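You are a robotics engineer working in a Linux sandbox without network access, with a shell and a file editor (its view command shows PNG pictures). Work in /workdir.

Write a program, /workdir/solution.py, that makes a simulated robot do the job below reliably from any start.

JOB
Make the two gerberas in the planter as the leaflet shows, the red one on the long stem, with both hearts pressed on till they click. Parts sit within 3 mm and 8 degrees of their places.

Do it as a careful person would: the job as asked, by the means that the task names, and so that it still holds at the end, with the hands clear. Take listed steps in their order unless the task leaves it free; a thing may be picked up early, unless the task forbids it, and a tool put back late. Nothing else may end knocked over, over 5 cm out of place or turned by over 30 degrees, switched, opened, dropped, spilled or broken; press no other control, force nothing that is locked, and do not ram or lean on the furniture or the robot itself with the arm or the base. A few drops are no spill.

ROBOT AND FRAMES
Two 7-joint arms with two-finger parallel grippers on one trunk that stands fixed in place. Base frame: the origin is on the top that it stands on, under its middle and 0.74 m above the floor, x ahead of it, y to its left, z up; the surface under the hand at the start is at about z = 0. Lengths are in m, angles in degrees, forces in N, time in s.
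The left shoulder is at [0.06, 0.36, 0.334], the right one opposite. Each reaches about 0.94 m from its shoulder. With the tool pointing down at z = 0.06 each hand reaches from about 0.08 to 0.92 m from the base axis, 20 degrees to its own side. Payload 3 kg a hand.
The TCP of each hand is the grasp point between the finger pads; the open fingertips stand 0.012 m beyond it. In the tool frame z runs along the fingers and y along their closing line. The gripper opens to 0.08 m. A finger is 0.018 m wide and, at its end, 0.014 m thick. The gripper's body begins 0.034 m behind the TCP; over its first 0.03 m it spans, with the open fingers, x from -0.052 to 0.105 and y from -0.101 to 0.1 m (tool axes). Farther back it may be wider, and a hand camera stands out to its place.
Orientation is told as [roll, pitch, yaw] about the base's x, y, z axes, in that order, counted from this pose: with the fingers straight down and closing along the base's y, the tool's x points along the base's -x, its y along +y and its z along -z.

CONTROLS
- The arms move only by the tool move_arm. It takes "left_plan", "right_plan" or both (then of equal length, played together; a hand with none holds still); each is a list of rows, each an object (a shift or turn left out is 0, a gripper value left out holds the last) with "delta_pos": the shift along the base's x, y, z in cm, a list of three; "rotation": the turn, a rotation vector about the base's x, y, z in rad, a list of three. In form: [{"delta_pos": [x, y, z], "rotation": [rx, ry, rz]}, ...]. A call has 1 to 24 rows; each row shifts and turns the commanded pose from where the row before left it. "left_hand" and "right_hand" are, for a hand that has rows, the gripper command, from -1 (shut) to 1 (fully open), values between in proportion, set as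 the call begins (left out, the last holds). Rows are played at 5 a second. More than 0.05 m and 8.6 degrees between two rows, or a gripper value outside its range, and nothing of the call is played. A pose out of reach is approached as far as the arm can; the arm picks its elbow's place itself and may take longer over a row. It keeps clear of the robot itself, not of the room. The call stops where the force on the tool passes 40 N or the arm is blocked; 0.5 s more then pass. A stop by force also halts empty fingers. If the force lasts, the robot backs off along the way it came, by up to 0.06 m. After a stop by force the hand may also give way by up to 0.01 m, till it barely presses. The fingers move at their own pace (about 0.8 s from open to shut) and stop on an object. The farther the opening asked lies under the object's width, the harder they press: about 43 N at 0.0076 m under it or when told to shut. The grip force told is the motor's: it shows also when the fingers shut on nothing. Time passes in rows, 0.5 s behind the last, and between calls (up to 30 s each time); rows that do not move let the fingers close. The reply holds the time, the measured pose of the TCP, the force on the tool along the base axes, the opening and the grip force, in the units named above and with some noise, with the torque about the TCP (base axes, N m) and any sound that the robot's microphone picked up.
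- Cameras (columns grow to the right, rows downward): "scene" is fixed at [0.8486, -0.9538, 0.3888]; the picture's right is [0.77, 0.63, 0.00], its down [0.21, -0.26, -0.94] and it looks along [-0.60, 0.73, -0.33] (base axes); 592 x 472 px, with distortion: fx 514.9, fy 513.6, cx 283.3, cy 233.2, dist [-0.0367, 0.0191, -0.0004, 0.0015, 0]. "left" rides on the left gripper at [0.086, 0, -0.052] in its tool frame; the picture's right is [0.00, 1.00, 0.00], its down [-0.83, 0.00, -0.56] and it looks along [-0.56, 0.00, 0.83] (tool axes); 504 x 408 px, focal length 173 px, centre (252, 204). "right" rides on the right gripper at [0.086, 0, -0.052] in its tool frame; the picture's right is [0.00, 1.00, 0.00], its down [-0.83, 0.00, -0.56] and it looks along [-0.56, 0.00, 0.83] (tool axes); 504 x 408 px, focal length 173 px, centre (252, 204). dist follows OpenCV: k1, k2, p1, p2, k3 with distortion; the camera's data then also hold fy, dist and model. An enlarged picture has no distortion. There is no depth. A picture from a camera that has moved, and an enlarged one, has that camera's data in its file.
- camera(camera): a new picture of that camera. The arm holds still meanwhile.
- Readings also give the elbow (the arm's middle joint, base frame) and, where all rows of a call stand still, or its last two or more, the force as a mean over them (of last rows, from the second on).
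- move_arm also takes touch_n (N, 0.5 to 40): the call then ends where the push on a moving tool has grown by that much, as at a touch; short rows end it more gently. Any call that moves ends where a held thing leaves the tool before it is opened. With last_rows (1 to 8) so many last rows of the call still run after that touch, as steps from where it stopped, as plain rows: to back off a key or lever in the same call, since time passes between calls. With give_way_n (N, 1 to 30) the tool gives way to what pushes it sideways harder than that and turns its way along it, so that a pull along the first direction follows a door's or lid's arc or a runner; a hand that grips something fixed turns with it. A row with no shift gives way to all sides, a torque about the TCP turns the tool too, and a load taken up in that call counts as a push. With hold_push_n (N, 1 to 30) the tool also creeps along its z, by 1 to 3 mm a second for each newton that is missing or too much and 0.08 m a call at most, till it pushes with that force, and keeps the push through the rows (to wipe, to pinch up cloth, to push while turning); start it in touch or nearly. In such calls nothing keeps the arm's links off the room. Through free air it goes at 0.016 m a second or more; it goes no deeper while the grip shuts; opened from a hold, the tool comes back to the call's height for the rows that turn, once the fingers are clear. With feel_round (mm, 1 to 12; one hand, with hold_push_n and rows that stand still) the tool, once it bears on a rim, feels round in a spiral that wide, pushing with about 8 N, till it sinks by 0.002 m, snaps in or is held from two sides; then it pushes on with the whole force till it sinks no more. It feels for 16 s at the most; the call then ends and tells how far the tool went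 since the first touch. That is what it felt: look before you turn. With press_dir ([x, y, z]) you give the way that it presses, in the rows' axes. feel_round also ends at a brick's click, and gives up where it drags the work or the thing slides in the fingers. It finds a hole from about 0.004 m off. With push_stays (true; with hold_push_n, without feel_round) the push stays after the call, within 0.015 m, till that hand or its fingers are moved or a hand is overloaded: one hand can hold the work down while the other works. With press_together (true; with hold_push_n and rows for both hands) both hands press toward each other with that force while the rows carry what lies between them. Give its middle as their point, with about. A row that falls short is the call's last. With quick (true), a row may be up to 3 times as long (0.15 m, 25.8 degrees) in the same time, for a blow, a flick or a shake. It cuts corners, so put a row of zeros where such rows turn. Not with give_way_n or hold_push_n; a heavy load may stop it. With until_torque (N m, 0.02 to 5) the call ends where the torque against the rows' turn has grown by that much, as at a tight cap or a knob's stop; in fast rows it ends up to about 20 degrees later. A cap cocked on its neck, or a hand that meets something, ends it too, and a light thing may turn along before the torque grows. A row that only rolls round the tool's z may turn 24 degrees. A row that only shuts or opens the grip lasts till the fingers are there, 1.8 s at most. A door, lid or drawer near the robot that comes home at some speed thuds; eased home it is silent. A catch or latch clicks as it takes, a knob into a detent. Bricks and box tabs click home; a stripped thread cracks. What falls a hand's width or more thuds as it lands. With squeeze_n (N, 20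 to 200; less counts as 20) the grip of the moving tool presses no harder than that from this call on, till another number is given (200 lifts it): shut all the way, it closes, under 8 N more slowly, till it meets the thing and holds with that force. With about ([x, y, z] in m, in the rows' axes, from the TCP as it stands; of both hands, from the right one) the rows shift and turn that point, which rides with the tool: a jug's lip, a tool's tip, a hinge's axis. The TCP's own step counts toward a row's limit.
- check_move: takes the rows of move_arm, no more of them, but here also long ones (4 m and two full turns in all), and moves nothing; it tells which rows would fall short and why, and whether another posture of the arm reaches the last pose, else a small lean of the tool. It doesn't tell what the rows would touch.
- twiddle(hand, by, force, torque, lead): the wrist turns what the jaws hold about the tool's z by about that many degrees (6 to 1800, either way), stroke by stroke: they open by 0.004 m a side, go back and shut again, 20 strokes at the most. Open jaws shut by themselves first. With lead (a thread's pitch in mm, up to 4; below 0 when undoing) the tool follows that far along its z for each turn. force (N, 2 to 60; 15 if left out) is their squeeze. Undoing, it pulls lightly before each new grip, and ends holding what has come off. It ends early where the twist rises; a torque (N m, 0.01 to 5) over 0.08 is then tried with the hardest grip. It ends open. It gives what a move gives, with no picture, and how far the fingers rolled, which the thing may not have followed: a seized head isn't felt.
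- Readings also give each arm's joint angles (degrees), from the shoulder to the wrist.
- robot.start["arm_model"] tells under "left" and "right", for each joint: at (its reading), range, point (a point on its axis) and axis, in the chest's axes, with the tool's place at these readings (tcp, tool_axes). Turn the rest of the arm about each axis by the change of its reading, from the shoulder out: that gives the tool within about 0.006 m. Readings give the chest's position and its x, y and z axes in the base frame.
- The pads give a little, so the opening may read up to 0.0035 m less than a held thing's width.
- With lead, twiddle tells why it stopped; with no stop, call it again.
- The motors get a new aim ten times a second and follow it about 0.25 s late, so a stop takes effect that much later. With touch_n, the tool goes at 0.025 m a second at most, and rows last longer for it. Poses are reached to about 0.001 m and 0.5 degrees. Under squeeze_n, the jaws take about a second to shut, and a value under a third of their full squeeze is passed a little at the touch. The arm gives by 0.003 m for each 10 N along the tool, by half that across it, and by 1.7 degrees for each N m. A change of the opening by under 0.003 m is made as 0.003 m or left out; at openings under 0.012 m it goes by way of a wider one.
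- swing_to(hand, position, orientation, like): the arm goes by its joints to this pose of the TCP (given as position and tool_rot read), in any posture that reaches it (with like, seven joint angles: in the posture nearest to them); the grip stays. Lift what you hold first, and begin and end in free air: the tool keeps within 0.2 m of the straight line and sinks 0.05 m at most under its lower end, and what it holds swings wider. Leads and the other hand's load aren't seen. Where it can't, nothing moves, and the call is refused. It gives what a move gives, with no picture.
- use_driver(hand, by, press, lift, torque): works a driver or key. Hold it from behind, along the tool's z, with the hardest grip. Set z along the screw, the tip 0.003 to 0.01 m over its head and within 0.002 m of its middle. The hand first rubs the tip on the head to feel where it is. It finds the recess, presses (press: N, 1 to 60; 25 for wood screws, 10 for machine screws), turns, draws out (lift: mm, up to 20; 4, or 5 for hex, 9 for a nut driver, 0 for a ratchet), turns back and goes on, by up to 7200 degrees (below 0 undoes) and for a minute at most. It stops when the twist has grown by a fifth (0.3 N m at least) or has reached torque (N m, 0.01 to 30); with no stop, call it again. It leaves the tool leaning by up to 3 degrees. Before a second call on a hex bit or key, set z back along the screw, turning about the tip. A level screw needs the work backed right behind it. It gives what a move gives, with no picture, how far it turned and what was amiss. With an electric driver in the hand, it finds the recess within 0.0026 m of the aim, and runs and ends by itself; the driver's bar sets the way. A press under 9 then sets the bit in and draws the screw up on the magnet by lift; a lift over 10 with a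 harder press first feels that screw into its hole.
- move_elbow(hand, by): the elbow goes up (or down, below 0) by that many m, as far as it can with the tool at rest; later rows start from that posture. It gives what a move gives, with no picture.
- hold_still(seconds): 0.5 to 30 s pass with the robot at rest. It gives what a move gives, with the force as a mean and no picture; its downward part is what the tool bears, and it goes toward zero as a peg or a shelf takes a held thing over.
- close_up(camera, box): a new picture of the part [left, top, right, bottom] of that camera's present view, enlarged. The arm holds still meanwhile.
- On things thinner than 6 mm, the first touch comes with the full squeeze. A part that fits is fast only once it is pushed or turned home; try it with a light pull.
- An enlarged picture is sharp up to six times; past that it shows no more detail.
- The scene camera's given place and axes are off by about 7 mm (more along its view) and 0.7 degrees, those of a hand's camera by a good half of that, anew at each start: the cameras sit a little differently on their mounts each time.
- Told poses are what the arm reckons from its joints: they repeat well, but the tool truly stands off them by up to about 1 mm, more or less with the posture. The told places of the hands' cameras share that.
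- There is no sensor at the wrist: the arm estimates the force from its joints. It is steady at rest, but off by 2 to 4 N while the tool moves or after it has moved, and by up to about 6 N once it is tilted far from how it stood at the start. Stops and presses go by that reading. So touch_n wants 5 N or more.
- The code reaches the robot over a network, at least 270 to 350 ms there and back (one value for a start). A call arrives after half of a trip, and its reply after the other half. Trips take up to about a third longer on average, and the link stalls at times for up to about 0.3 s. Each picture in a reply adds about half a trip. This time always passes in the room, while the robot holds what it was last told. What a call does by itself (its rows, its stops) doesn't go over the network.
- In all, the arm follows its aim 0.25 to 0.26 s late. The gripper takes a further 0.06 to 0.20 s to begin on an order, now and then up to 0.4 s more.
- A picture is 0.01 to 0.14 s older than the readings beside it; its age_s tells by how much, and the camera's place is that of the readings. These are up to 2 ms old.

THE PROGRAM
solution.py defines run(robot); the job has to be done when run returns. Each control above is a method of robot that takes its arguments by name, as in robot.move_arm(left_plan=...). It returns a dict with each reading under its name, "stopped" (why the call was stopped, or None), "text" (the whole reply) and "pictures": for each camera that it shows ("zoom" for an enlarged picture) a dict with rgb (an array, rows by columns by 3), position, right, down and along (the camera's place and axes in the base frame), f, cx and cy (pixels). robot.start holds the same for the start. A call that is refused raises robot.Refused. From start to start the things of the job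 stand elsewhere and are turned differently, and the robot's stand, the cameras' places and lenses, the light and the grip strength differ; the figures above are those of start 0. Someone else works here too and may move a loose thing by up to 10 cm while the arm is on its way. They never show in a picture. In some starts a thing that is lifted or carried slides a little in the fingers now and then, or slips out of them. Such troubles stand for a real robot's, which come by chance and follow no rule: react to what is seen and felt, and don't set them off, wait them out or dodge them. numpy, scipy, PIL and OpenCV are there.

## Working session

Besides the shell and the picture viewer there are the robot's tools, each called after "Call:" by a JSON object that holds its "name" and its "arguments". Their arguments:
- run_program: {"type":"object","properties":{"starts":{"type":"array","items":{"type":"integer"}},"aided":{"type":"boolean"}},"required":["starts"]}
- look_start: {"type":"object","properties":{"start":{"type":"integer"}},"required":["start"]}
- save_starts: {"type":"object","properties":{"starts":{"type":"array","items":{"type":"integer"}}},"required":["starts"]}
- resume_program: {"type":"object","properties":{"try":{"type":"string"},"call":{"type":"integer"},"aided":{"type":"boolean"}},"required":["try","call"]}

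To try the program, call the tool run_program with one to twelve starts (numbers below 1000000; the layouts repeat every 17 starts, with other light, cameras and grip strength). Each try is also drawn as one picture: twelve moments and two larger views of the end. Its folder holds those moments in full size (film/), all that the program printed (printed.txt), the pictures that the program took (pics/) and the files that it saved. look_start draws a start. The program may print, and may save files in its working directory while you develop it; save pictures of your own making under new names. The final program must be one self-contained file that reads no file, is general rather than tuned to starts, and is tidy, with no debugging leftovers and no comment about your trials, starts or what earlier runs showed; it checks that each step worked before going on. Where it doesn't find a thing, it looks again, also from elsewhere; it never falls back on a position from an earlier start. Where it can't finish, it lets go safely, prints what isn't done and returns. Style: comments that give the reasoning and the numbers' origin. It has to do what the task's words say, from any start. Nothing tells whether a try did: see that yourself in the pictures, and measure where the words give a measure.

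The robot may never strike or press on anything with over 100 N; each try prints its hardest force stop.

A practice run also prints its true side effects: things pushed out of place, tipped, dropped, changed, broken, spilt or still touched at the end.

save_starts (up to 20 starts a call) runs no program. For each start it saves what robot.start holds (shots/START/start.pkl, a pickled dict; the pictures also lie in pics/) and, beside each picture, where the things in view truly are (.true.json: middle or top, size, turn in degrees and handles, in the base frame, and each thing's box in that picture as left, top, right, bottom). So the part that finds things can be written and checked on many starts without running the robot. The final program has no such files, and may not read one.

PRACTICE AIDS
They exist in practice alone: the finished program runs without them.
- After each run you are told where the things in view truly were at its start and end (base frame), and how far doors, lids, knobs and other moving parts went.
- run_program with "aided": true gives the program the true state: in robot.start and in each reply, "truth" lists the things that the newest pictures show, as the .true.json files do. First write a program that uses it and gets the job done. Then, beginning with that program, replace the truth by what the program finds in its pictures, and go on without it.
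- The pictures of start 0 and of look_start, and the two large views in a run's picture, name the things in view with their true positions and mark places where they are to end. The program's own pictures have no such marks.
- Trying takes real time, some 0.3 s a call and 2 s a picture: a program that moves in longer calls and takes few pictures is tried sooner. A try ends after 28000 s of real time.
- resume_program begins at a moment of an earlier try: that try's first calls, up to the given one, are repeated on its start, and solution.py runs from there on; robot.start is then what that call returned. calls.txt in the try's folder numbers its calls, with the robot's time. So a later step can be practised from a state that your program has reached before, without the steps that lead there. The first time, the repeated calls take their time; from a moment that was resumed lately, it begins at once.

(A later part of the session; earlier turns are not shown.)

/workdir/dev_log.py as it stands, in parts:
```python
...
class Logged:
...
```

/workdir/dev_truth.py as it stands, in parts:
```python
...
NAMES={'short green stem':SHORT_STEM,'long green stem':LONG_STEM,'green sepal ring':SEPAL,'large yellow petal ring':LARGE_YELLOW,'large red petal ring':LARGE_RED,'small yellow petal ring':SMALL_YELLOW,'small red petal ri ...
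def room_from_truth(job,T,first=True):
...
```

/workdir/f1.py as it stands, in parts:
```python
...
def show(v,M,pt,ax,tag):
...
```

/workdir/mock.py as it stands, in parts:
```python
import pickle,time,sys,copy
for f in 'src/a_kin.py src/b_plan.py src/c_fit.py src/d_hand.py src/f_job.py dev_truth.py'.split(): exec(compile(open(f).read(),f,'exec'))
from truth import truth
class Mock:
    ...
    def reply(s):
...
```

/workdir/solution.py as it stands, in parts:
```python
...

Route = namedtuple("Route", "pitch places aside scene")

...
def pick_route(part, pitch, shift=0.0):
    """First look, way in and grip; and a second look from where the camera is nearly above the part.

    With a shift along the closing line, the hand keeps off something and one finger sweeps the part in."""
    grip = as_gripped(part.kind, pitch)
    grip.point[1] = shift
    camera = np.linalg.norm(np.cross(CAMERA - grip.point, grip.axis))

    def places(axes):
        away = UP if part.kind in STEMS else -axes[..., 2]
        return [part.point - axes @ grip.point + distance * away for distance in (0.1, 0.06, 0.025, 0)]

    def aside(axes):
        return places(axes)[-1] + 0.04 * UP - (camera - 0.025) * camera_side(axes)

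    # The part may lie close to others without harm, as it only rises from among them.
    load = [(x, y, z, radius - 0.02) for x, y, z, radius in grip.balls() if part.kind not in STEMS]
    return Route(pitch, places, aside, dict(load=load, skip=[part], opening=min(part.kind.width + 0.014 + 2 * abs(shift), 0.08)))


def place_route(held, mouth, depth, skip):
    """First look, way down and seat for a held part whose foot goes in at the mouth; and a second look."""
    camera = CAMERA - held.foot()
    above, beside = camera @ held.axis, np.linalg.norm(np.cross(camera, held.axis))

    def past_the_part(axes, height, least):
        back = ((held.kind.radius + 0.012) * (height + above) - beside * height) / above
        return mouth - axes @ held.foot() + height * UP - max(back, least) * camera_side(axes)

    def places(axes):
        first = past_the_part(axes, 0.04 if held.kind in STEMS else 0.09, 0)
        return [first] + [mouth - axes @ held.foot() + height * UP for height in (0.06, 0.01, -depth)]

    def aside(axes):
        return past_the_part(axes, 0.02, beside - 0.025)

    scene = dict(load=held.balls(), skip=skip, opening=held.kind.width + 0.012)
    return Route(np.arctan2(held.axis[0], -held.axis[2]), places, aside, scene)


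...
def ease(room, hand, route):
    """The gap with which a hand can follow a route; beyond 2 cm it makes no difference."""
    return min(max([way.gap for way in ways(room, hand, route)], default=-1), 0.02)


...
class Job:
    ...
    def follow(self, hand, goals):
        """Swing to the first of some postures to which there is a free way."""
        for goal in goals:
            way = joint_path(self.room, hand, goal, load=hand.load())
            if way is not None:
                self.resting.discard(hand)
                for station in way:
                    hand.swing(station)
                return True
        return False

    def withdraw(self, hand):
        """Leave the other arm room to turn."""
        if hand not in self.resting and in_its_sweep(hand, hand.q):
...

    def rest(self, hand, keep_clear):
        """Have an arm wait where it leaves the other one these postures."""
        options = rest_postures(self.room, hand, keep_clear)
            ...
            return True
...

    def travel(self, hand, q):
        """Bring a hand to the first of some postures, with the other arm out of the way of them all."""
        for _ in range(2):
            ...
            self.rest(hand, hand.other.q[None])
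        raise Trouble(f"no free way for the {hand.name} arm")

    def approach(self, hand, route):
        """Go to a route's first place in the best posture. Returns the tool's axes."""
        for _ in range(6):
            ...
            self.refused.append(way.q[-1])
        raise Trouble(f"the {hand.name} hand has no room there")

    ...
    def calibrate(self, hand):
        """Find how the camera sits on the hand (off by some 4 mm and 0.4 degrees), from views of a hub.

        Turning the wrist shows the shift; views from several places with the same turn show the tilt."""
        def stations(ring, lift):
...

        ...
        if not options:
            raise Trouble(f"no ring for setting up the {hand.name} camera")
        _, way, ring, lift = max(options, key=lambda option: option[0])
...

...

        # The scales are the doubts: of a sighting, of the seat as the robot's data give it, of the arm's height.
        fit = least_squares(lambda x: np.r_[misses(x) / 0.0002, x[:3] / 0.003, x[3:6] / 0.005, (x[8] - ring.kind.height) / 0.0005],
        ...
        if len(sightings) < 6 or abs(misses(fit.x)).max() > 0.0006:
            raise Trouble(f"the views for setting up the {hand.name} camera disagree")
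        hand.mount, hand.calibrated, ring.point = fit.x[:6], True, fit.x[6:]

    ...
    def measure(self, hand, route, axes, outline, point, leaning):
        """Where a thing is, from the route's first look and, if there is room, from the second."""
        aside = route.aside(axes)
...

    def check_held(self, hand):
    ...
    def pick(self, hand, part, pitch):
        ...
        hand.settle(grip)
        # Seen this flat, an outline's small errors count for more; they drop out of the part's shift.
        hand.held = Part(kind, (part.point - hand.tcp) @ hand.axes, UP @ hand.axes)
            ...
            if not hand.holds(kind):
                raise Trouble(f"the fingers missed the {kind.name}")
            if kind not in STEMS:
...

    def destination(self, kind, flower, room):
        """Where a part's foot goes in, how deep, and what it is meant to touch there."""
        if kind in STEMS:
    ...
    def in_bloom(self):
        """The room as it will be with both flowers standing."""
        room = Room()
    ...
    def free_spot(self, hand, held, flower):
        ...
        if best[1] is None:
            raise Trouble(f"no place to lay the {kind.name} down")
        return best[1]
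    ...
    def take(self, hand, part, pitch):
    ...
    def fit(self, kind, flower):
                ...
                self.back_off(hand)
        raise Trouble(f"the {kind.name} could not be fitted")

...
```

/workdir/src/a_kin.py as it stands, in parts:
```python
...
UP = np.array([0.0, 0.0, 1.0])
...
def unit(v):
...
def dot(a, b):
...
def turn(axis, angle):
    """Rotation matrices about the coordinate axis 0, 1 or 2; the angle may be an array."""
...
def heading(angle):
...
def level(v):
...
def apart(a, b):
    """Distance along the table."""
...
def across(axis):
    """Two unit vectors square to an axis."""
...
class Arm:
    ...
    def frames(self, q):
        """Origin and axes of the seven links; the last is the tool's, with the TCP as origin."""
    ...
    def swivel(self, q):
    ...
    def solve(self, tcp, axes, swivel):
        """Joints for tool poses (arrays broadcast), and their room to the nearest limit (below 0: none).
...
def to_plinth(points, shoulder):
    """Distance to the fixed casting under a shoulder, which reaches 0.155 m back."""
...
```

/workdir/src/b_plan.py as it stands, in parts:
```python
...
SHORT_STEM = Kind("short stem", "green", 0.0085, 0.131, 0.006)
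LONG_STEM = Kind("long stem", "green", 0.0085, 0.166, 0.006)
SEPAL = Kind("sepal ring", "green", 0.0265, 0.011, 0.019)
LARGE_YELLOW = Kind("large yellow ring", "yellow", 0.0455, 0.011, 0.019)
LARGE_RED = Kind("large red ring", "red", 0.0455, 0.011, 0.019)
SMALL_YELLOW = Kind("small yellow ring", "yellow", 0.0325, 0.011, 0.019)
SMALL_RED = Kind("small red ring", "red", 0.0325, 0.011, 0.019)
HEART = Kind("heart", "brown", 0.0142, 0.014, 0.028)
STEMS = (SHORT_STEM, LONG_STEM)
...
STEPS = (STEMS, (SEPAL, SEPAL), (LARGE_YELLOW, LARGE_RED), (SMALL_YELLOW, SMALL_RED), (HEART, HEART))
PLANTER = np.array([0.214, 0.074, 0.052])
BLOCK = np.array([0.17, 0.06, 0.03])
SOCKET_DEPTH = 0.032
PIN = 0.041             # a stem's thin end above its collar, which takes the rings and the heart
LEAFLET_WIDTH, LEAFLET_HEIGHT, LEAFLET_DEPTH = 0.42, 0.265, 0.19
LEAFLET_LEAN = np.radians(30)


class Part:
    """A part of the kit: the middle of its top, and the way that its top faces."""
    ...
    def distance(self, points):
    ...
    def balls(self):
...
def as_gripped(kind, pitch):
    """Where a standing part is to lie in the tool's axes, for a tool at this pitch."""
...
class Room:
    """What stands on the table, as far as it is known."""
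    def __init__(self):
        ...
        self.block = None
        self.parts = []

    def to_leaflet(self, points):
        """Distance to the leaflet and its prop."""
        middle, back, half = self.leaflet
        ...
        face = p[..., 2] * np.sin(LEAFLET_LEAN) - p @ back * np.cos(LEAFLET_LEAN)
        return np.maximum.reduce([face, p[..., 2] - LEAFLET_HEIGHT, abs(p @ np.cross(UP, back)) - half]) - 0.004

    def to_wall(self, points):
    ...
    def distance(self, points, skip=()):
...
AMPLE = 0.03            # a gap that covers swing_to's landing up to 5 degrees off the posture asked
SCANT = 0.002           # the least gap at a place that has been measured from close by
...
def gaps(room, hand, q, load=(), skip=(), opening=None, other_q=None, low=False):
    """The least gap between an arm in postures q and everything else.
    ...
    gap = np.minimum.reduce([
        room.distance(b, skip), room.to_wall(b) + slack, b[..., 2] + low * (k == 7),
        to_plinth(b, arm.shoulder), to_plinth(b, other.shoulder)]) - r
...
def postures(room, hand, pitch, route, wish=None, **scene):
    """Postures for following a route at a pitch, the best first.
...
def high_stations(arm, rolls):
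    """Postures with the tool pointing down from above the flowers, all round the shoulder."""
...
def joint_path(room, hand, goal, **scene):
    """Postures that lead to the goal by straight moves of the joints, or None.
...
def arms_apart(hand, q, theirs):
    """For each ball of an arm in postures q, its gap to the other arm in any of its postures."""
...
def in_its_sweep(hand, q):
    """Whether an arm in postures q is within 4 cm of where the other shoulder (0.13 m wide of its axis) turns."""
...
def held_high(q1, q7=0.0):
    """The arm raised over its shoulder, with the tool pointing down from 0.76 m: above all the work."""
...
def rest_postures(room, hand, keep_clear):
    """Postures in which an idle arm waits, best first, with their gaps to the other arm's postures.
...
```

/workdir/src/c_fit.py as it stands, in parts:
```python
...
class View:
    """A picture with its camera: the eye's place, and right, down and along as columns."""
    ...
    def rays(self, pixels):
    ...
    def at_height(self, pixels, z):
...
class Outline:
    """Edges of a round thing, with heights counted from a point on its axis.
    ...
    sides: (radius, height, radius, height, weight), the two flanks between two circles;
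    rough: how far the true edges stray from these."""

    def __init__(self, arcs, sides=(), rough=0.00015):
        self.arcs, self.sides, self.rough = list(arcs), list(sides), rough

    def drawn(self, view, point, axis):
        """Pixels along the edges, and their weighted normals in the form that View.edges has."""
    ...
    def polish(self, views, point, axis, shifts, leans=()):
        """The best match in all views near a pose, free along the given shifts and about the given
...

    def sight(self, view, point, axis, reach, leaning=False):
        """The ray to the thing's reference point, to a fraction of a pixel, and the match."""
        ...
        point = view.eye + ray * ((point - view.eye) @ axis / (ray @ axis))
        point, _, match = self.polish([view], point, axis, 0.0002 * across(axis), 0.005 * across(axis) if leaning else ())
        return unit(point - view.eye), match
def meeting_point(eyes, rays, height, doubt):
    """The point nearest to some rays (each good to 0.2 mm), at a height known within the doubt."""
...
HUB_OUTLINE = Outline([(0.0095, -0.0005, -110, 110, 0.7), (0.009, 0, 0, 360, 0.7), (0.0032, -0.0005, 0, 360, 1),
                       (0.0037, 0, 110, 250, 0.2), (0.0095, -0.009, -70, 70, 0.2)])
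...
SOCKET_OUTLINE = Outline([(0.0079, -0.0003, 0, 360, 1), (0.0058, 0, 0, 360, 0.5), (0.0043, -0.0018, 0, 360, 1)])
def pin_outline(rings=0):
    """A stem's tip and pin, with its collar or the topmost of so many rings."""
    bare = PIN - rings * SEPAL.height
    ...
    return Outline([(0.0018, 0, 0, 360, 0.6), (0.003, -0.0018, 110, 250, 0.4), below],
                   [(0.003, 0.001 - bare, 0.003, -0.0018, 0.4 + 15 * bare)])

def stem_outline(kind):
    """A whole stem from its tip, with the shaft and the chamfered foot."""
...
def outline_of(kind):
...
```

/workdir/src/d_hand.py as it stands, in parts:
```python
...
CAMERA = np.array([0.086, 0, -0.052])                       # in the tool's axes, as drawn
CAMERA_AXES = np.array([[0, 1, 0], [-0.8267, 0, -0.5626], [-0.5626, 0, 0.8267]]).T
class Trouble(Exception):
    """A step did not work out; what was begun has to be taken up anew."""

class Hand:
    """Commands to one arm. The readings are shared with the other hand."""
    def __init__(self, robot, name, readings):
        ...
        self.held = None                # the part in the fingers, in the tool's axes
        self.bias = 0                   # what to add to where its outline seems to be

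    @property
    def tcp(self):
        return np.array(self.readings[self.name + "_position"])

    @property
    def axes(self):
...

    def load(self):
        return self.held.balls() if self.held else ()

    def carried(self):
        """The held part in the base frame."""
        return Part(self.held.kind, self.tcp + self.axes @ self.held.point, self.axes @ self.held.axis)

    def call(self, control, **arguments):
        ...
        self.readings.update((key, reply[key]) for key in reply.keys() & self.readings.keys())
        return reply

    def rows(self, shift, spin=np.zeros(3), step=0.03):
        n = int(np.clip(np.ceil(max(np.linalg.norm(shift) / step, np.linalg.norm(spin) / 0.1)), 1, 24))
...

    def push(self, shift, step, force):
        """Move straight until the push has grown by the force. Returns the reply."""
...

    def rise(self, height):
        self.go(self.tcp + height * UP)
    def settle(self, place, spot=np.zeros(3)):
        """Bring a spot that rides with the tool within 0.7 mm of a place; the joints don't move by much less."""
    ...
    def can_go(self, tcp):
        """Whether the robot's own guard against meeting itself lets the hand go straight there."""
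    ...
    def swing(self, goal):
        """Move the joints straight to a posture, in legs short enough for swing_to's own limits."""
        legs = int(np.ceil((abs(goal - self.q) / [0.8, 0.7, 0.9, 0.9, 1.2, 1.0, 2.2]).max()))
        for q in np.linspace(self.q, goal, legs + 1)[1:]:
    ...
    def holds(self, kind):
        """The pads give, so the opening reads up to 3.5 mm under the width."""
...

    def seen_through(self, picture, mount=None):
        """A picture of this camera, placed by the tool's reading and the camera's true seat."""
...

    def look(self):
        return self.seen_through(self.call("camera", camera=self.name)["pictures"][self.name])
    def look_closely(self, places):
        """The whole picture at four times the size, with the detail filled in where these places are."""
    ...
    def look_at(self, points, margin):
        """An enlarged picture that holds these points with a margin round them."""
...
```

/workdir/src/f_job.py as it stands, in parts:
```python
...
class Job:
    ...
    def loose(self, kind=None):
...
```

```bash
cd /workdir && cat > src/e_find.py <<'EOF'


# ---------------------------------------------------------------- finding things from high above

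CELL = 0.002
GRID = np.moveaxis(np.mgrid[-0.2:0.95:CELL, -0.9:0.9:CELL, 0:1], 0, -1)[:, :, 0]      # all the table within reach
FELT = np.array([0.194, 0.054])             # the planter's green top, inside its frame
SOCKET_PITCH, HOLE_PITCH = 0.119, 0.1       # of the planter and of the block


def features(view):
    """Rays to a picture's SIFT features, and their descriptors."""
    grey = cv2.cvtColor(view.rgb, cv2.COLOR_RGB2GRAY)
    size = 1000 / view.size[0]
    grey = cv2.resize(grey, None, fx=size, fy=size, interpolation=cv2.INTER_AREA if size < 1 else cv2.INTER_CUBIC)
    spots, descriptors = cv2.SIFT_create(3000).detectAndCompute(grey, None)
    return view.rays((np.reshape([spot.pt for spot in spots], (-1, 2)) + 0.5) / size - 0.5), descriptors


def stereo(one, two):
    """The places of features that two views share."""
    (a, ours), (b, theirs), base = features(one), features(two), two.eye - one.eye
    if min(len(a), len(b)) < 2:
        return np.zeros((0, 3))
    # Partners lie in one plane with both eyes, up to the cameras' errors of about 1.5 degrees.
    possible = (abs(unit(np.cross(a, base)) @ b.T) < 0.025).astype(np.uint8)
    pairs = [best[0] for best in cv2.BFMatcher().knnMatch(ours, theirs, 2, mask=possible)
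             if len(best) == 2 and best[0].distance < 0.7 * best[1].distance]
    a, b = a[[pair.queryIdx for pair in pairs]], b[[pair.trainIdx for pair in pairs]]
    cos = dot(a, b)
    depth = (a @ base - cos * (b @ base)) / np.maximum(1 - cos * cos, 1e-6)
    return (one.eye + a * depth[:, None])[(depth > 0) & (cos < 0.996)]


def find_leaflet(pairs):
    """The leaflet, from pairs of views: most features lie on its print, in a plane of known lean."""
    points = np.vstack([stereo(*pair) for pair in pairs])
    points = points[(points[:, 2] > 0.015) & (points[:, 2] < LEAFLET_HEIGHT + 0.01) & (apart(points, 0) < 1.2)]
    if len(points) < 40:
        return None
    setback = points[:, 2] * np.tan(LEAFLET_LEAN)

    def off(x):
        return points @ heading(x[0]) - setback - x[1]

    guess = max(((yaw, offset) for yaw in np.radians(np.arange(-120, 121, 3)) for offset in np.arange(0.1, 1, 0.008)),
                key=lambda x: (abs(off(x)) < 0.008).sum())
    yaw, offset = least_squares(off, guess, loss="cauchy", f_scale=0.004).x
    back = heading(yaw)
    along = points[abs(off((yaw, offset))) < 0.012] @ np.cross(UP, back)
    along = max((along[abs(along - middle) < LEAFLET_WIDTH / 2] for middle in along), key=len, default=along)
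    if len(along) < 40:
        return None
    first, last = np.percentile(along, [1, 99])
    # Where the print hasn't all been seen, the rest of it may lie to either side.
    half = LEAFLET_WIDTH - 0.01 - (last - first) / 2
    return back * offset + np.cross(UP, back) * (first + last) / 2, back, half


def in_front(room, points, margin=0.0):
    """Whether table places lie before the leaflet's line and within the arms' reach."""
    middle, back, _ = room.leaflet
    return ((points - middle) @ back < margin) & (apart(points, 0) < 0.92)


class Chart:
    """A view with its colours counted from the table's own, which takes out the light's cast."""

    def __init__(self, view, room):
        self.view = view
        self.free = in_front(room, GRID)
        table = self.sample(GRID[::5, ::5])[(self.free & (GRID[..., 0] > 0.1) & (apart(GRID, 0) < 0.6))[::5, ::5]]
        table = table[table.any(1)]
        self.white = np.median(np.log(table + 10.0), axis=0) if len(table) else np.full(3, np.log(200.0))

    def sample(self, points):
        pixels = self.view.pixels(points).astype(np.float32)
        return cv2.remap(self.view.rgb, pixels[..., 0], pixels[..., 1], cv2.INTER_LINEAR)

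    def shows(self, colour, points):
        """Where a two-dimensional array of places has a colour. The limits lie midway between the
        things' logarithms of red over green, green over blue and brightness (given in brackets)."""
        r, g, b = np.moveaxis(np.log(self.sample(points) + 10.0) - self.white, -1, 0)
        warm, yellow, bright = r - g, g - b, np.maximum(r, g)
        tests = {"red": [warm > 0.55],                                                          # (1.0, -0.1, 0)
                 "yellow": [yellow > 0.7, warm > -0.05, warm < 0.55, bright > -0.4],            # (0.2, 1.1, 0.1)
                 "green": [warm < -0.12, yellow > 0.03],                                        # (-0.3, 0.3, -0.5)
                 "brown": [warm > 0.05, warm < 0.55, yellow > 0, bright < -0.35],               # (0.2, 0.2, -0.7)
                 "wood": [warm > 0.1, warm < 0.4, yellow > 0.08, yellow < 0.4, bright > -0.6]}  # (0.2, 0.2, -0.15)
        return np.logical_and.reduce(tests[colour])

    def cover(self, corners):
        """Leave out what lies behind a convex thing with these corners."""
        flat = self.view.at_height(self.view.pixels(corners), 0.005)
        cells = np.clip((flat - GRID[0, 0])[:, 1::-1] / CELL, -9999, 9999).round().astype(np.int32)
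        self.free = cv2.fillConvexPoly(self.free.astype(np.uint8), cv2.convexHull(cells), 0) > 0

    def cover_box(self, box, size):
        corners = np.array([(x, y, z) for x in (-0.5, 0.5) for y in (-0.5, 0.5) for z in (-1, 0)])
        self.cover(box[0] + corners * (size + [0.008, 0.008, 0]) @ turn(2, box[1]).T)

    def cover_part(self, part):
        rim = np.array([heading(a) for a in np.arange(12) * np.pi / 6]) * (part.kind.radius + 0.004)
        self.cover(np.vstack([part.point + rim, part.foot() + rim]))

    def mask(self, colour, height):
        """Where the plane at a height shows a colour, but for what is covered."""
        points = GRID + height * UP
        eye = self.view.eye
        behind = ((eye + (points - eye) * (eye[2] - 0.005) / (eye[2] - height) - GRID[0, 0]) / CELL).astype(np.float32)
        free = cv2.remap(self.free.astype(np.uint8), behind[..., 1], behind[..., 0], cv2.INTER_NEAREST)
        return self.shows(colour, points) * free.astype(np.float32)

    def discs(self, kind, height):
        """(score, place) for the blobs of a kind's size and colour, with none of that colour round them."""
        radius = np.hypot(*np.mgrid[-30:31, -30:31]) * CELL - kind.radius
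        score = contrast(self.mask(kind.colour, height), radius < -0.002, (radius > 0.003) & (radius < 0.012))
        # A sepal ring's leaves fill two thirds of their circle.
        score /= 0.65 if kind is SEPAL else 1
        found = []
        while score.max() > 0.55 and len(found) < 6:
            place = GRID.reshape(-1, 3)[score.argmax()]
            found.append((score.max(), place))
            score[apart(GRID, place) < kind.radius + 0.01] = 0
        return found

    def oblong(self, colour, height, size):
        """Score, middle and yaw of the best rectangle of a colour."""
        mask, best = self.mask(colour, height), (0, GRID[0, 0], 0)
        offsets = np.moveaxis(np.mgrid[-56:57, -56:57], 0, -1) * CELL
        for step, count in ((10, 9), (1.5, 4)):
            for yaw in best[2] + np.radians(step) * np.arange(-count, count + 1):
                over = (abs(offsets @ turn(2, yaw)[:2, :2]) - size / 2).max(-1)
                score = contrast(mask, over < 0, (over > 0.002) & (over < 0.012))
                best = max(best, (score.max(), GRID.reshape(-1, 3)[score.argmax()], yaw), key=lambda option: option[0])
        return best

    def stem(self, kind, feet):
        """For stems standing at these places: how green their length is, and how bare beyond their ends."""
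        def green(heights):
            return self.shows("green", feet[:, None] + heights[:, None] * UP).mean(1)

        beyond = np.r_[np.linspace(0, 0.018, 6), kind.height + np.linspace(0.012, 0.035, 8)]
        return green(np.linspace(BLOCK[2] + 0.005, kind.height, 30)) - 0.5 * green(beyond)


def contrast(mask, inside, outside):
    return cv2.filter2D(mask, -1, inside / inside.sum() - outside / outside.sum(), borderType=cv2.BORDER_CONSTANT)


def find_box(charts, colour, height, size):
    """Middle and yaw of a box from the views that show it about as well as the best one, or None."""
    found = sorted((chart.oblong(colour, height, size) for chart in charts), key=lambda option: -option[0])
    score, middle, yaw = found[0]
    found = [option for option in found if option[0] > score - 0.1 and apart(option[1], middle) < 0.025]
    if score < 0.5:
        return None
    return np.mean([option[1] for option in found], axis=0), np.angle(sum(np.exp(2j * option[2]) for option in found)) / 2


def find_stems(charts, block, kinds):
    """Stems of these kinds in the block's two holes, as far as they show."""
    near = np.mgrid[-0.014:0.0141:0.001, -0.014:0.0141:0.001, 0:1].reshape(3, -1).T
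    found = {}
    for side in (-1, 1):
        feet = level(block[0]) + side * HOLE_PITCH / 2 * heading(block[1]) + near
        for kind in kinds:
            # Each view may be off by a few millimetres, so each finds its own best place.
            scores = [chart.stem(kind, feet) - 8 * apart(near, 0) for chart in charts]
            weights = np.array([max(score.max(), 0.01) ** 4 for score in scores])
            foot = np.average([feet[score.argmax()] for score in scores], axis=0, weights=weights)
            found[side, kind] = np.mean([score.max() for score in scores]), Part(kind, foot + kind.height * UP)
    options = [[found[key] for key in zip(sides, kinds)] for sides in ((-1, 1), (1, -1))]
    return [part for score, part in max(options, key=lambda option: sum(score for score, _ in option)) if score > 0.3]


def find_flat_parts(charts, kind, count):
    """The best so many parts of a kind that lie on the table."""
    sightings = sorted((disc for chart in charts for disc in chart.discs(kind, 0.5 * kind.height if kind is HEART else 0.003)),
                       key=lambda disc: -disc[0])
    parts = []
    while sightings and len(parts) < count:
        score, place = sightings[0]
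        same = [p for s, p in sightings if s > score - 0.1 and apart(p, place) < 0.025]
        parts.append(Part(kind, np.mean(same, axis=0) + kind.height * UP))
        sightings = [(s, p) for s, p in sightings if apart(p, place) > 0.025]
    return parts
EOF
sed -i 's#src/d_hand.py src/f_job.py#src/d_hand.py src/e_find.py src/f_job.py#' mock.py
cat > s3.py <<'EOF'
from data import *
for n in map(int,sys.argv[1:]):
    V,T=load(n); m=Mock(n%17); job=Job(m); room_from_truth(job,T); true=job.room; t0=time.time()
    room=Room(); room.leaflet=find_leaflet([(V[h+'0'],V[h+'1']) for h in('left','right')])
    d=room.leaflet[0]-true.leaflet[0]; b=true.leaflet[1]
    out=f'{n} leaf back {1000*d@b:.0f} side {1000*d@np.cross(UP,b):.0f} yaw {np.degrees(np.cross(b,room.leaflet[1])[2]):.1f} half {room.leaflet[2]:.3f} t{time.time()-t0:.0f}|'
    C=[Chart(V[k],room) for k in('left3','right3')]
    err=lambda a,b:f'{1000*apart(a[0],b[0]):.0f} {np.degrees(np.angle(np.exp(2j*(a[1]-b[1]))))/2:.0f}d'
    s=[round(float(c.oblong('green',.052,FELT)[0]),2) for c in C]
    p=find_box(C,'green',.052,FELT); p=(p[0]+.052*UP,p[1]); out+=f' planter {err(p,true.planter)} {s}'
    for c in C: c.cover_box(p,PLANTER)
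    s=[round(float(c.oblong('wood',.02,BLOCK[:2])[0]),2) for c in C]
    p=find_box(C,'wood',.02,BLOCK[:2]); p=(p[0]+.03*UP,p[1]); out+=f' block {err(p,true.block)} {s}'
    parts=find_stems(C,p,STEMS)
    for c in C:
        c.cover_box(p,BLOCK)
        for a in parts: c.cover_part(a)
    extra=''
    for k,cnt in((SEPAL,2),(HEART,2),(LARGE_RED,1),(LARGE_YELLOW,1),(SMALL_RED,1),(SMALL_YELLOW,1)):
        parts+=find_flat_parts(C,k,cnt); D=[d for c in C for d in c.discs(k,.005)]
        good=[max([s for s,p in D if apart(p,o.point)<.025],default=0) for o in job.loose(k)]
        bad=[(round(float(s),2),p[:2].round(2)) for s,p in D if min(apart(p,o.point) for o in job.loose(k))>.025]
        extra+=f' {min(good):.2f}{bad or ""}'
    out+=f' n={len(parts)} '+' '.join('%.0f'%(1000*min(apart(a.point,o.point) for o in job.loose(a.kind))) for a in parts)+' |'+extra
    print(out,f't{time.time()-t0:.0f}',flush=True)
EOF
(python3 s3.py 34 35 36 37 38 39 40 41 42 > o1.txt 2>&1 &  python3 s3.py 43 44 45 46 47 48 49 50 > o2.txt 2>&1; wait); cat o1.txt o2.txt
```

```text
34 leaf back 4 side -5 yaw 1.2 half 0.228 t1| planter 4 0d [0.93, 0.93] block 3 0d [0.85, 0.9] n=10 2 2 3 9 3 4 1 3 4 1 | 1.18 1.00 0.97 0.94 0.97 0.93 t10
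35 leaf back -2 side 29 yaw -0.4 half 0.236 t1| planter 2 0d [0.93, 0.92] block 3 -1d [0.85, 0.88] n=10 2 3 6 1 0 2 1 3 2 1 | 1.20 1.00 0.97 0.94 0.96 0.94 t9
36 leaf back -5 side 2 yaw 0.2 half 0.215 t1| planter 1 1d [0.9, 0.92] block 1 -0d [0.88, 0.84] n=9 1 1 0 3 1 2 2 0 4 | 1.22 0.97[(0.57, array([0.39, 0.18])), (0.55, array([0.34, 0.14]))] 0.98 0.95 0.00 0.95 t9
37 leaf back -2 side 10 yaw -0.7 half 0.220 t1| planter 2 1d [0.91, 0.91] block 2 1d [0.85, 0.89] n=10 2 0 3 1 1 4 5 1 2 1 | 1.21 1.00 0.63 0.94 0.96[(0.68, array([0.3 , 0.15])), (0.7, array([0.29, 0.15]))] 0.94 t9
38 leaf back 0 side 2 yaw 1.2 half 0.214 t1| planter 7 -1d [0.91, 0.94] block 7 -0d [0.84, 0.86] n=10 7 7 5 9 8 8 10 7 7 12 | 1.21 1.00 0.98 0.96 0.97 0.96 t9
39 leaf back -1 side -3 yaw 0.7 half 0.213 t1| planter 5 1d [0.93, 0.93] block 4 0d [0.83, 0.91] n=9 5 5 6 5 6 6 5 6 5 | 1.20 0.98 0.97 0.94 0.96 0.00 t9
40 leaf back -4 side -7 yaw 0.4 half 0.215 t1| planter 4 -0d [0.92, 0.95] block 9 0d [0.86, 0.68] n=10 7 5 4 4 5 13 5 4 4 4 | 1.21 1.00[(0.79, array([ 0.09, -0.79])), (0.73, array([ 0.19, -0.52])), (0.6, array([ 0.54, -0.73])), (0.58, array([ 0.16, -0.68])), (0.68, array([ 0.3 , -0.56])), (0.6, array([ 0.51, -0.51]))] 0.97 0.94 0.96 0.94 t9
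41 leaf back -8 side -19 yaw 0.7 half 0.232 t1| planter 9 1d [0.93, 0.93] block 6 -0d [0.82, 0.91] n=10 7 7 4 7 16 8 6 8 8 8 | 1.23 0.97 0.98 0.78 0.97 0.95[(0.6, array([ 0.55, -0.54])), (0.59, array([ 0.54, -0.53]))] t9
42 leaf back -8 side -9 yaw -0.4 half 0.221 t1| planter 3 -1d [0.94, 0.93] block 2 0d [0.83, 0.84] n=10 3 3 2 5 1 4 3 4 5 3 | 1.15 0.98 0.97 0.95 0.97 0.94 t9
43 leaf back -2 side 0 yaw 0.4 half 0.213 t1| planter 1 -0d [0.93, 0.93] block 1 1d [0.83, 0.9] n=9 1 1 1 2 1 2 1 2 2 | 1.16 1.00 0.97 0.92 0.95 0.00 t9
44 leaf back -7 side 8 yaw -1.4 half 0.217 t1| planter 7 0d [0.92, 0.93] block 7 -0d [0.86, 0.87] n=10 7 6 7 9 8 10 6 8 8 6 | 1.20 0.98 0.97 0.94 0.96 0.95 t9
45 leaf back -10 side -37 yaw 1.5 half 0.247 t1| planter 9 -0d [0.92, 0.92] block 9 -0d [0.84, 0.91] n=10 9 9 9 11 9 10 9 8 10 9 | 1.16 1.00 0.97 0.94 0.95 0.94 t9
46 leaf back -3 side -1 yaw 0.3 half 0.212 t1| planter 4 0d [0.92, 0.93] block 3 1d [0.84, 0.87] n=10 3 4 4 4 2 4 4 3 3 4 | 1.18 0.98 0.97 0.95 0.97 0.94 t9
47 leaf back -10 side 2 yaw 1.2 half 0.212 t1| planter 6 0d [0.92, 0.92] block 7 1d [0.84, 0.88] n=10 8 7 11 8 8 7 6 6 9 6 | 1.15 0.94 0.98 0.93 0.94 0.94 t9
48 leaf back 1 side -11 yaw -0.2 half 0.218 t1| planter 2 0d [0.94, 0.93] block 1 0d [0.87, 0.84] n=9 1 1 3 3 2 4 1 3 3 | 1.17 1.00 0.96 0.94 0.94 0.00 t9
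49 leaf back 2 side -7 yaw -0.2 half 0.221 t1| planter 4 -1d [0.94, 0.93] block 4 -0d [0.85, 0.88] n=10 4 4 4 4 4 6 4 4 4 4 | 1.21 1.00 0.96 0.94 0.96 0.94 t9
50 leaf back -3 side 4 yaw -0.4 half 0.209 t1| planter 7 1d [0.93, 0.92] block 8 0d [0.89, 0.87] n=9 8 7 7 9 9 6 7 9 9 | 1.22 1.00[(0.66, array([-0.14, -0.44]))] 0.96 0.94 0.00 0.92 t9
```

```bash
cd /workdir && python3 - <<'EOF'
s=open('src/e_find.py').read()
s=s.replace('''def in_front(room, points, margin=0.0):
    """Whether table places lie before the leaflet's line and within the arms' reach."""
    middle, back, _ = room.leaflet
    return ((points - middle) @ back < margin) & (apart(points, 0) < 0.92)
''','''def work_area(room, points):
    """Whether table places lie within the arms' reach and before the strip along the wall."""
    middle, back, _ = room.leaflet
    return ((points - middle) @ back < STORE_FRONT + 0.02) & (apart(points, 0) < 0.92)
''')
s=s.replace('''        self.free = in_front(room, GRID)
''','''        self.free = work_area(room, GRID)
        # The leaflet has flowers and hearts printed on it.
        middle, back, half = room.leaflet
        slope = LEAFLET_HEIGHT * (UP + back * np.tan(LEAFLET_LEAN))
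        self.cover(np.array([middle + up * slope + side * half * np.cross(UP, back) for up in (0.02, 1) for side in (-1, 1)]))
''')
s=s.replace('''                 "wood": [warm > 0.1, warm < 0.4, yellow > 0.08, yellow < 0.4, bright > -0.6]}  # (0.2, 0.2, -0.15)''',
'''                 "wood": [warm > 0.1, warm < 0.4, yellow > 0.08, yellow < 0.4, bright > -0.6],  # (0.2, 0.2, -0.15)
                 "table": [abs(warm) < 0.1, abs(yellow) < 0.15, bright > -0.45]}''')
s=s.replace('''        found = []
        while score.max() > 0.55 and len(found) < 6:
            place = GRID.reshape(-1, 3)[score.argmax()]
            found.append((score.max(), place))
            score[apart(GRID, place) < kind.radius + 0.01] = 0
        return found
''','''        found = []
        while score.max() > 0.6:
            place = GRID.reshape(-1, 3)[score.argmax()]
            # Things on the floor beyond the table's edge have no table round them.
            round_it = place + (kind.radius + 0.015) * np.array([[heading(a) for a in np.arange(24) * np.pi / 12]])
            if height > 0.05 or self.shows("table", round_it).mean() > 0.4:
                found.append((score.max(), place))
            score[apart(GRID, place) < kind.radius + 0.01] = 0
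        return found
''')
a=s.index('def find_flat_parts')
s=s[:a]+'''def find_discs(charts, kind, count, foot=0.0):
    """The best so many rings or hearts of a kind that lie at a height."""
    widest = foot + (0.007 if kind is HEART else 0.003)
    sightings = sorted((disc for chart in charts for disc in chart.discs(kind, widest)), key=lambda disc: -disc[0])
    parts = []
    while sightings and len(parts) < count:
        score, place = sightings[0]
        same = [p for s, p in sightings if s > score - 0.1 and apart(p, place) < 0.025]
        parts.append(Part(kind, np.mean(same, axis=0) + (foot + kind.height) * UP))
        sightings = [(s, p) for s, p in sightings if apart(p, place) > 0.025]
    return parts
'''
open('src/e_find.py','w').write(s)

s=open('src/b_plan.py').read()
s=s.replace('''LEAFLET_LEAN = np.radians(30)
''','''LEAFLET_LEAN = np.radians(30)
STORE_FRONT, STORE_HEIGHT = 0.09, 0.11      # the strip along the wall, behind the leaflet's line, where tape and pens are kept
''')
s=s.replace('''        return np.maximum.reduce([face, p[..., 2] - LEAFLET_HEIGHT, abs(p @ np.cross(UP, back)) - half]) - 0.004
''','''        sheet = np.maximum.reduce([face, p[..., 2] - LEAFLET_HEIGHT, abs(p @ np.cross(UP, back)) - half]) - 0.004
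        return np.minimum(sheet, np.maximum(STORE_FRONT - p @ back, p[..., 2] - STORE_HEIGHT))
''').replace('"""Distance to the leaflet and its prop."""','"""Distance to the leaflet, its prop and the strip along the wall."""')
open('src/b_plan.py','w').write(s)

s=open('src/d_hand.py').read()
s=s.replace('''class Hand:''','''class Lost(Trouble):
    """A thing is not where it was last seen."""


class Hand:''')
s=s.replace('''        self.bias = 0                   # what to add to where its outline seems to be
''','''        self.bias = 0                   # what to add to where its outline seems to be
        self.strain = np.zeros(3)       # how far the arm's aim lies beyond the tool, which bears on something
        self.sounds = ""
        self.shunned = []               # postures in which the present step has gone wrong
''')
s=s.replace('''        return reply

    def rows''','''        self.sounds += str(reply.get("heard", ""))
        return reply

    def rows''')
a=s.index('    def push(self'); b=s.index('    def rise(self')
s=s[:a]+'''    def push(self, shift, force):
        """Move slowly against something, until the push has grown by the force. Tells whether the tool bears on it."""
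        aim = self.tcp + self.strain + shift
        stopped = self.call("move_arm", touch_n=force, **self.rows(shift, step=0.002))["stopped"]
        self.strain = np.zeros(3) if stopped else aim - self.tcp
        return bool(stopped) or self.strain[2] < -0.0012

    def go(self, tcp, axes=None, wary=False):
        """Move straight through free air; a wary move ends at a touch."""
        for _ in range(2):
            spin = np.zeros(3) if axes is None else Rotation.from_matrix(axes @ self.axes.T).as_rotvec()
            rows, self.strain = self.rows(tcp - self.tcp - self.strain, spin), np.zeros(3)
            stopped = self.call("move_arm", **rows, **(dict(touch_n=10) if wary else {}))["stopped"]
            if stopped:
                break
            if np.linalg.norm(tcp - self.tcp) < 0.003:
                return
        raise Trouble(f"the {self.name} hand did not get there: {stopped or 'out of reach'}")

'''+s[b:]
s=s.replace('''        legs = int(np.ceil((abs(goal''','''        self.strain = np.zeros(3)
        legs = int(np.ceil((abs(goal''')
open('src/d_hand.py','w').write(s)
EOF
cat > src/f_job.py <<'EOF'


# ---------------------------------------------------------------- routes

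Route = namedtuple("Route", "pitch places aside scene")
Grasp = namedtuple("Grasp", "worth hand pitch shift direct")

PLACING_PITCHES = (0, 0.25, 0.5)            # a lowered camera would see the held part too flat
FETCHING_PITCHES = PLACING_PITCHES + (-0.18, -0.35, 0.68, 0.85)


def camera_side(axes):
    return unit(level(axes[..., 0]))


def pick_route(part, pitch, shift=0.0):
    """First look, way in and grip; and a second look from where the camera is nearly above the part.

    With a shift along the closing line, the hand keeps off something and one finger sweeps the part in."""
    grip = as_gripped(part.kind, pitch)
    grip.point[1] = shift
    camera = np.linalg.norm(np.cross(CAMERA - grip.point, grip.axis))

    def places(axes):
        away = UP if part.kind in STEMS else -axes[..., 2]
        return [part.point - axes @ grip.point + distance * away for distance in (0.1, 0.06, 0.03, 0)]

    def aside(axes):
        return places(axes)[-1] + 0.04 * UP - (camera - 0.025) * camera_side(axes)

    # The part may lie close to others without harm, as it only rises from among them.
    load = [(x, y, z, radius - 0.02) for x, y, z, radius in grip.balls() if part.kind not in STEMS]
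    opening = min(part.kind.width + 0.014 + 2 * abs(shift), 0.08)
    return Route(pitch, places, aside, dict(load=load, skip=[part], opening=opening))


def place_route(held, mouth, depth, skip):
    """First look, way down and seat for a held part whose foot goes in at the mouth; and a second look."""
    camera = CAMERA - held.foot()
    above, beside = camera @ held.axis, np.linalg.norm(np.cross(camera, held.axis))

    def past_the_part(axes, height, least):
        back = ((held.kind.radius + 0.012) * (height + above) - beside * height) / above
        return mouth - axes @ held.foot() + height * UP - max(back, least) * camera_side(axes)

    def places(axes):
        first = past_the_part(axes, 0.04 if held.kind in STEMS else 0.09, 0)
        return [first] + [mouth - axes @ held.foot() + height * UP for height in (0.06, 0.01, -depth)]

    def aside(axes):
        return past_the_part(axes, 0.02, beside - 0.025)

    scene = dict(load=held.balls(), skip=skip, opening=held.kind.width + 0.012)
    return Route(np.arctan2(held.axis[0], -held.axis[2]), places, aside, scene)


def ways(room, hand, route):
    """The postures for a route, without those in which this step has gone wrong already."""
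    return [way for way in postures(room, hand, route.pitch, route.places, route.aside, **route.scene)
            if not any(abs(way.q[-1] - q).max() < 0.25 for q in hand.shunned)]


def ease(room, hand, route):
    """The gap with which a hand can follow a route; beyond 2 cm it makes no difference."""
    return min(max([way.gap for way in ways(room, hand, route)], default=-1), 0.02)


# ---------------------------------------------------------------- the two arms at the table

class Bench:
    """Getting about, and knowing where things are."""

    def __init__(self, robot):
        readings = {key: value for key, value in robot.start.items() if key.startswith(("left_", "right_"))}
        left, right = self.hands = [Hand(robot, name, readings) for name in ("left", "right")]
        left.other, right.other = right, left
        self.room = Room()
        self.flowers = ([], [])     # the parts fitted, from the stem up: yellow flower, red flower
        self.sockets = None
        self.table = None           # an outline within which there surely is table
        self.resting = set()

    def loose(self, kind=None):
        fitted = self.flowers[0] + self.flowers[1]
        return [part for part in self.room.parts if part not in fitted and kind in (None, part.kind)]

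    def wanted(self, kind):
        """How many parts of a kind must be lying about."""
        used = self.flowers[0] + self.flowers[1] + [hand.held for hand in self.hands if hand.held]
        return sum(step.count(kind) for step in STEPS) - sum(part.kind is kind for part in used)

    def follow(self, hand, goals):
        """Swing to the first of some postures to which there is a free way."""
        for goal in goals:
            way = joint_path(self.room, hand, goal, load=hand.load())
            if way is not None:
                self.resting.discard(hand)
                for station in way:
                    hand.swing(station)
                return True
        return False

    def withdraw(self, hand):
        """Leave the other arm room to turn."""
        if hand not in self.resting and in_its_sweep(hand, hand.q):
            q = high_stations(hand.arm, [hand.q[6]])
            q = q[~in_its_sweep(hand, q) & (gaps(self.room, hand, q, load=hand.load(), other_q=hand.other.q) > AMPLE)]
            self.follow(hand, q[np.argsort(np.linalg.norm(q - hand.q, axis=1))][:3])

    def rest(self, hand, keep_clear):
        """Have an arm wait where it leaves the other one these postures."""
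        best = max([gap for _, gap in rest_postures(self.room, hand, keep_clear)[:1]], default=0)
        if hand not in self.resting or arms_apart(hand, hand.q, keep_clear).min() < min(best, 0.045) - 0.005:
            self.withdraw(hand.other)
            if self.follow(hand, [q for q, _ in rest_postures(self.room, hand, keep_clear)[:4]]):
                self.resting.add(hand)
        return hand in self.resting

    def travel(self, hand, q):
        """Bring a hand to the first of some postures, with the other arm out of the way of them all."""
        for _ in range(2):
            if self.rest(hand.other, q) and self.follow(hand, q[:1]):
                return
            self.rest(hand, hand.other.q[None])
        raise Trouble(f"no free way for the {hand.name} arm")

    def approach(self, hand, route):
        """Go to a route's first place in the best posture. Returns the tool's axes."""
        for _ in range(6):
            way = next(iter(ways(self.room, hand, route)), None)
            if way is None:
                break
            try:
                self.travel(hand, way.q)
                if hand.can_go(route.places(way.axes)[-1]):
                    return way.axes
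            except Trouble as trouble:
                print(trouble)
            hand.check_held()
            hand.shunned.append(way.q[-1])
        raise Trouble(f"the {hand.name} hand has no room there")

    # ------------------------------------------------------------ looking round

    def survey(self):
        """Find the leaflet, which tells where the wall is; then all the rest; then set the cameras up."""
        views = {hand: [hand.seen_through(hand.lens)] for hand in self.hands}
        pairs = []
        for spin, lift in ((0, 0.1), (1.0, 0.08), (-2.0, -0.08)):
            for hand in self.hands:
                if spin:
                    hand.go(hand.tcp, turn(2, spin) @ hand.axes, wary=True)
                    views[hand].append(hand.look())
                hand.go(hand.tcp + lift * (UP + 0.5 * unit(level(hand.arm.shoulder - hand.tcp))))
                views[hand].append(hand.look())
                pairs.append(views[hand][-2:])
            self.room.leaflet = find_leaflet(pairs)
            if self.room.leaflet:
                break
        else:
            raise Trouble("the leaflet was not found")
        # Until the things are found, keep above the tallest of them.
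        self.room.floor = LONG_STEM.height + 0.02
        overviews = self.take_stock()
        self.room.floor = 0.0
        for hand in self.hands:
            try:
                self.calibrate(hand)
            except Trouble as trouble:
                print(trouble)
                return self.take_stock()
            for view in views[hand] + [view for seer, view in overviews if seer is hand]:
                view.eye, view.axes = hand.seated(view.eye, view.axes)
        # The same pictures now place everything to about 2 mm.
        self.room.leaflet = find_leaflet(pairs + [(views[hand][-1], view) for hand, view in overviews]) or self.room.leaflet
        self.sockets = None
        self.read([view for _, view in overviews])

    def take_stock(self):
        """Look down from high above, from more and more places until nothing is missing."""
        places, overviews = GRID[::10, ::10].reshape(-1, 3), []
        places = places[work_area(self.room, places) & (places[:, 0] > 0) & (abs(places[:, 1]) < 0.65)]
        for inward in (0.7, 0.1, 1.3):
            for hand in self.hands:
                self.withdraw(hand)
            free = [hand for hand in self.hands if not hand.held]
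            for hand in free:
                goals = [held_high(-np.sign(hand.arm.shoulder[1]) * (inward + more)) for more in (0, 0.2, -0.2, 0.5, -0.5)]
                if self.follow(hand, [q for q in goals if gaps(self.room, hand, q, other_q=hand.other.q) > AMPLE]):
                    self.resting.add(hand)
            overviews += [(hand, hand.look_closely(places)) for hand in free if hand in self.resting]
            if overviews and self.read([view for _, view in overviews]):
                break
        if self.sockets is None:
            raise Trouble("the planter was not found")
        return overviews

    def read(self, views):
        """Take the places of all things from some views. Tells whether all were found."""
        room, charts = self.room, [Chart(view, self.room) for view in views]
        if not self.find_planter(charts):
            return False
        room.parts = self.flowers[0] + self.flowers[1]
        for chart in charts:
            chart.cover_box(room.planter, PLANTER)
            for part in room.parts:
                chart.cover_part(part)
        block = find_box(charts, "wood", 0.02, BLOCK[:2])
        if block:
            room.block = (block[0] + BLOCK[2] * UP, block[1])
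            room.parts += find_stems(charts, room.block, [kind for kind in STEMS if self.wanted(kind)])
            for chart in charts:
                chart.cover_box(room.block, BLOCK)
        # Large rings come before small ones, for which a half hidden one could be taken.
        kinds = [kind for step in STEPS for kind in step]
        for kind in dict.fromkeys(kinds[2:]):
            for chart in charts:
                for part in self.loose():
                    chart.cover_part(part)
            room.parts += find_discs(charts, kind, self.wanted(kind))
        middle, back, half = room.leaflet
        corners = ([part.point for part in room.parts] + [hand.arm.shoulder for hand in self.hands]
                   + [middle + side * half * np.cross(UP, back) for side in (-1, 1)])
        self.table = cv2.convexHull(np.float32(corners + ([] if self.table is None else self.table_corners))[:, :2].copy())
        self.table_corners = [(x, y, 0) for x, y in self.table[:, 0]]
        return bool(block) and all(len(self.loose(kind)) == self.wanted(kind) for kind in kinds)

    def find_planter(self, charts):
        """Place the sockets and the flowers in them: by the felt, or by the large rings once these hide it."""
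        heads = [(flower[2], find_discs(charts, flower[2].kind, 1, flower[2].foot()[2]))
                 for flower in self.flowers if len(flower) > 2]
        if heads:
            shifts = [level(found[0].point - ring.point) for ring, found in heads if found]
            if not shifts:
                return False
            sockets = [self.sockets[0] + shifts[0], self.sockets[1] + shifts[-1]]
        else:
            box = find_box(charts, "green", PLANTER[2], FELT)
            if box is None:
                return False
            # The planter is the same from both sides; seen from the robot, the red flower is to be on the left.
            to_red = np.cross(UP, box[0]) if self.sockets is None else self.sockets[1] - self.sockets[0]
            half = SOCKET_PITCH / 2 * heading(box[1]) * np.sign(heading(box[1]) @ to_red)
            sockets = [box[0] + side * half + PLANTER[2] * UP for side in (-1, 1)]
        # What has been measured from close by is better than this, unless the planter has moved.
        if self.sockets is None or apart(np.array(sockets), self.sockets).max() > 0.008:
            for socket, flower in zip(sockets, self.flowers):
                for part in flower:
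                    part.point = level(socket) + part.point[2] * UP
            x, y, _ = sockets[1] - sockets[0]
            self.sockets, self.room.planter = sockets, (np.mean(sockets, axis=0), np.arctan2(y, x))
        return True

    def calibrate(self, hand):
        """Find how the camera sits on the hand (off by some 4 mm and 0.4 degrees), from views of a hub.

        Turning the wrist shows the shift; views from several places with the same turn show the tilt."""
        def stations(ring, lift):
            return lambda axes: [ring.point + axes @ np.array(offset) + lift * UP for offset in (
                (0, 0, -0.23), (0.05, 0.06, -0.15), (0, 0, -0.07), (-0.07, 0, -0.07), (-0.04, -0.06, -0.15))]

        # Any hub will do that faces up: on the table, or else on a flower.
        rings = [part for part in self.room.parts if part.kind not in STEMS + (HEART,)
                 and not any(part in flower[:-1] for flower in self.flowers)]
        options = [(way.worth - 0.15 * lift - 0.05 * (ring not in self.loose()), way, ring, lift)
                   for ring in rings for lift in (0, 0.05, 0.11)
                   for way in ways(self.room, hand, Route(0, stations(ring, lift), None, dict(opening=0.08)))[:1]]
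        if not options:
            raise Trouble(f"no ring for setting up the {hand.name} camera")
        _, way, ring, lift = max(options, key=lambda option: option[0])
        hand.shunned.append(way.q[-1])
        rolls = np.tile(way.q[0], (24, 1))
        rolls[:, 6] = np.linspace(hand.arm.low[6] + 0.1, hand.arm.high[6] - 0.1, 24)
        rolls = rolls[gaps(self.room, hand, rolls, opening=0.08) > 0.02]
        rolls = [rolls[np.argmax(np.cos(rolls[:, 6] - way.q[0, 6] - by))] for by in (2.1, -2.1) if len(rolls)]
        sightings = []
        for k, q in enumerate(rolls + list(way.q)):
            if k <= len(rolls):
                self.travel(hand, np.vstack([q, way.q]))
            else:
                hand.go(hand.arm.frames(q)[6][0])
            view = hand.look_at(ring.point, 0.04)
            ray, match = HUB_OUTLINE.sight(view, ring.point, UP, 0.025)
            if match < 0.4:
                raise Lost(f"the {ring.kind.name} is not where it was")
            sightings.append((view.eye, view.axes, ray @ view.axes))

        def misses(x):
            seat = Rotation.from_rotvec(x[3:6]).as_matrix()
            return np.ravel([np.cross(axes @ seat @ ray, x[6:] - eye - axes @ x[:3]) for eye, axes, ray in sightings])

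        # The scales are the doubts: of a sighting, of the seat as the robot's data give it, of the arm's height.
        fit = least_squares(lambda x: np.r_[misses(x) / 0.0002, x[:3] / 0.003, x[3:6] / 0.005, (x[8] - ring.point[2]) / 0.0005],
                            np.r_[np.zeros(6), ring.point], x_scale=0.001)
        if abs(misses(fit.x)).max() > 0.0007:
            raise Lost(f"the views for setting up the {hand.name} camera disagree")
        hand.mount, hand.calibrated, hand.shunned = fit.x[:6], True, []

    def measure(self, hand, route, axes, outline, point, name):
        """Where a thing is, from the route's first look and, if there is room, from the second."""
        aside = route.aside(axes)
        q, free = hand.arm.solve(np.linspace(hand.tcp, aside, 4), axes, hand.arm.swivel(hand.q))
        clear = free.min() > 0.03 and gaps(self.room, hand, q, other_q=hand.other.q, low=True, **route.scene).min() > 0.008
        eyes, rays, height = [], [], point[2]
        for reach in (0.015, 0.004):
            view = hand.look_at(point, reach + 0.025)
            ray, match = outline.sight(view, point, UP, reach)
            if match < 0.35:
                raise Lost(f"the {name} is not where it was")
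            eyes, rays = eyes + [view.eye], rays + [ray]
            point, miss = meeting_point(eyes, rays, height, 0.0007)
            if len(rays) == 2 or not clear or not hand.can_go(aside):
                break
            hand.go(aside, wary=True)
        if miss > 0.0008:
            raise Lost(f"two views of the {name} disagree")
        return point


# ---------------------------------------------------------------- the job

class Job(Bench):
    """Taking the parts and fitting them."""

    def destination(self, kind, flower, room):
        """Where a part's foot goes in, how deep, and what it is meant to touch there."""
        if kind in STEMS:
            return self.sockets[flower], SOCKET_DEPTH, [room.planter]
        tip = self.sockets[flower] + (STEMS[flower].height - SOCKET_DEPTH) * UP
        rings = [step[flower] for step in STEPS].index(kind) - 1
        own = [part for part in room.parts if apart(part.point, tip) < 0.01]
        if self.flowers[flower]:
            tip = self.flowers[flower][0].point
        return tip, PIN - rings * SEPAL.height, own

    def in_bloom(self):
        """The room as it will be with both flowers standing."""
        room = Room()
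        room.leaflet, room.planter, room.block = self.room.leaflet, self.room.planter, self.room.block
        room.parts = [part for part in self.loose() if part.kind not in STEMS]
        for socket, stem in zip(self.sockets, STEMS):
            tip = socket + (stem.height - SOCKET_DEPTH) * UP
            room.parts += [Part(stem, tip), Part(LARGE_RED, tip - 0.019 * UP), Part(SMALL_RED, tip - 0.008 * UP)]
        return room

    def choose(self, room, part, flower=None):
        """The best grasp: one with which the part goes straight to its flower, else one to fetch it to a better place."""
        direct, fetch, placing = [], [], []
        for shift in (0, 0.021, -0.021):
            for pitch in FETCHING_PITCHES:
                for hand in self.hands:
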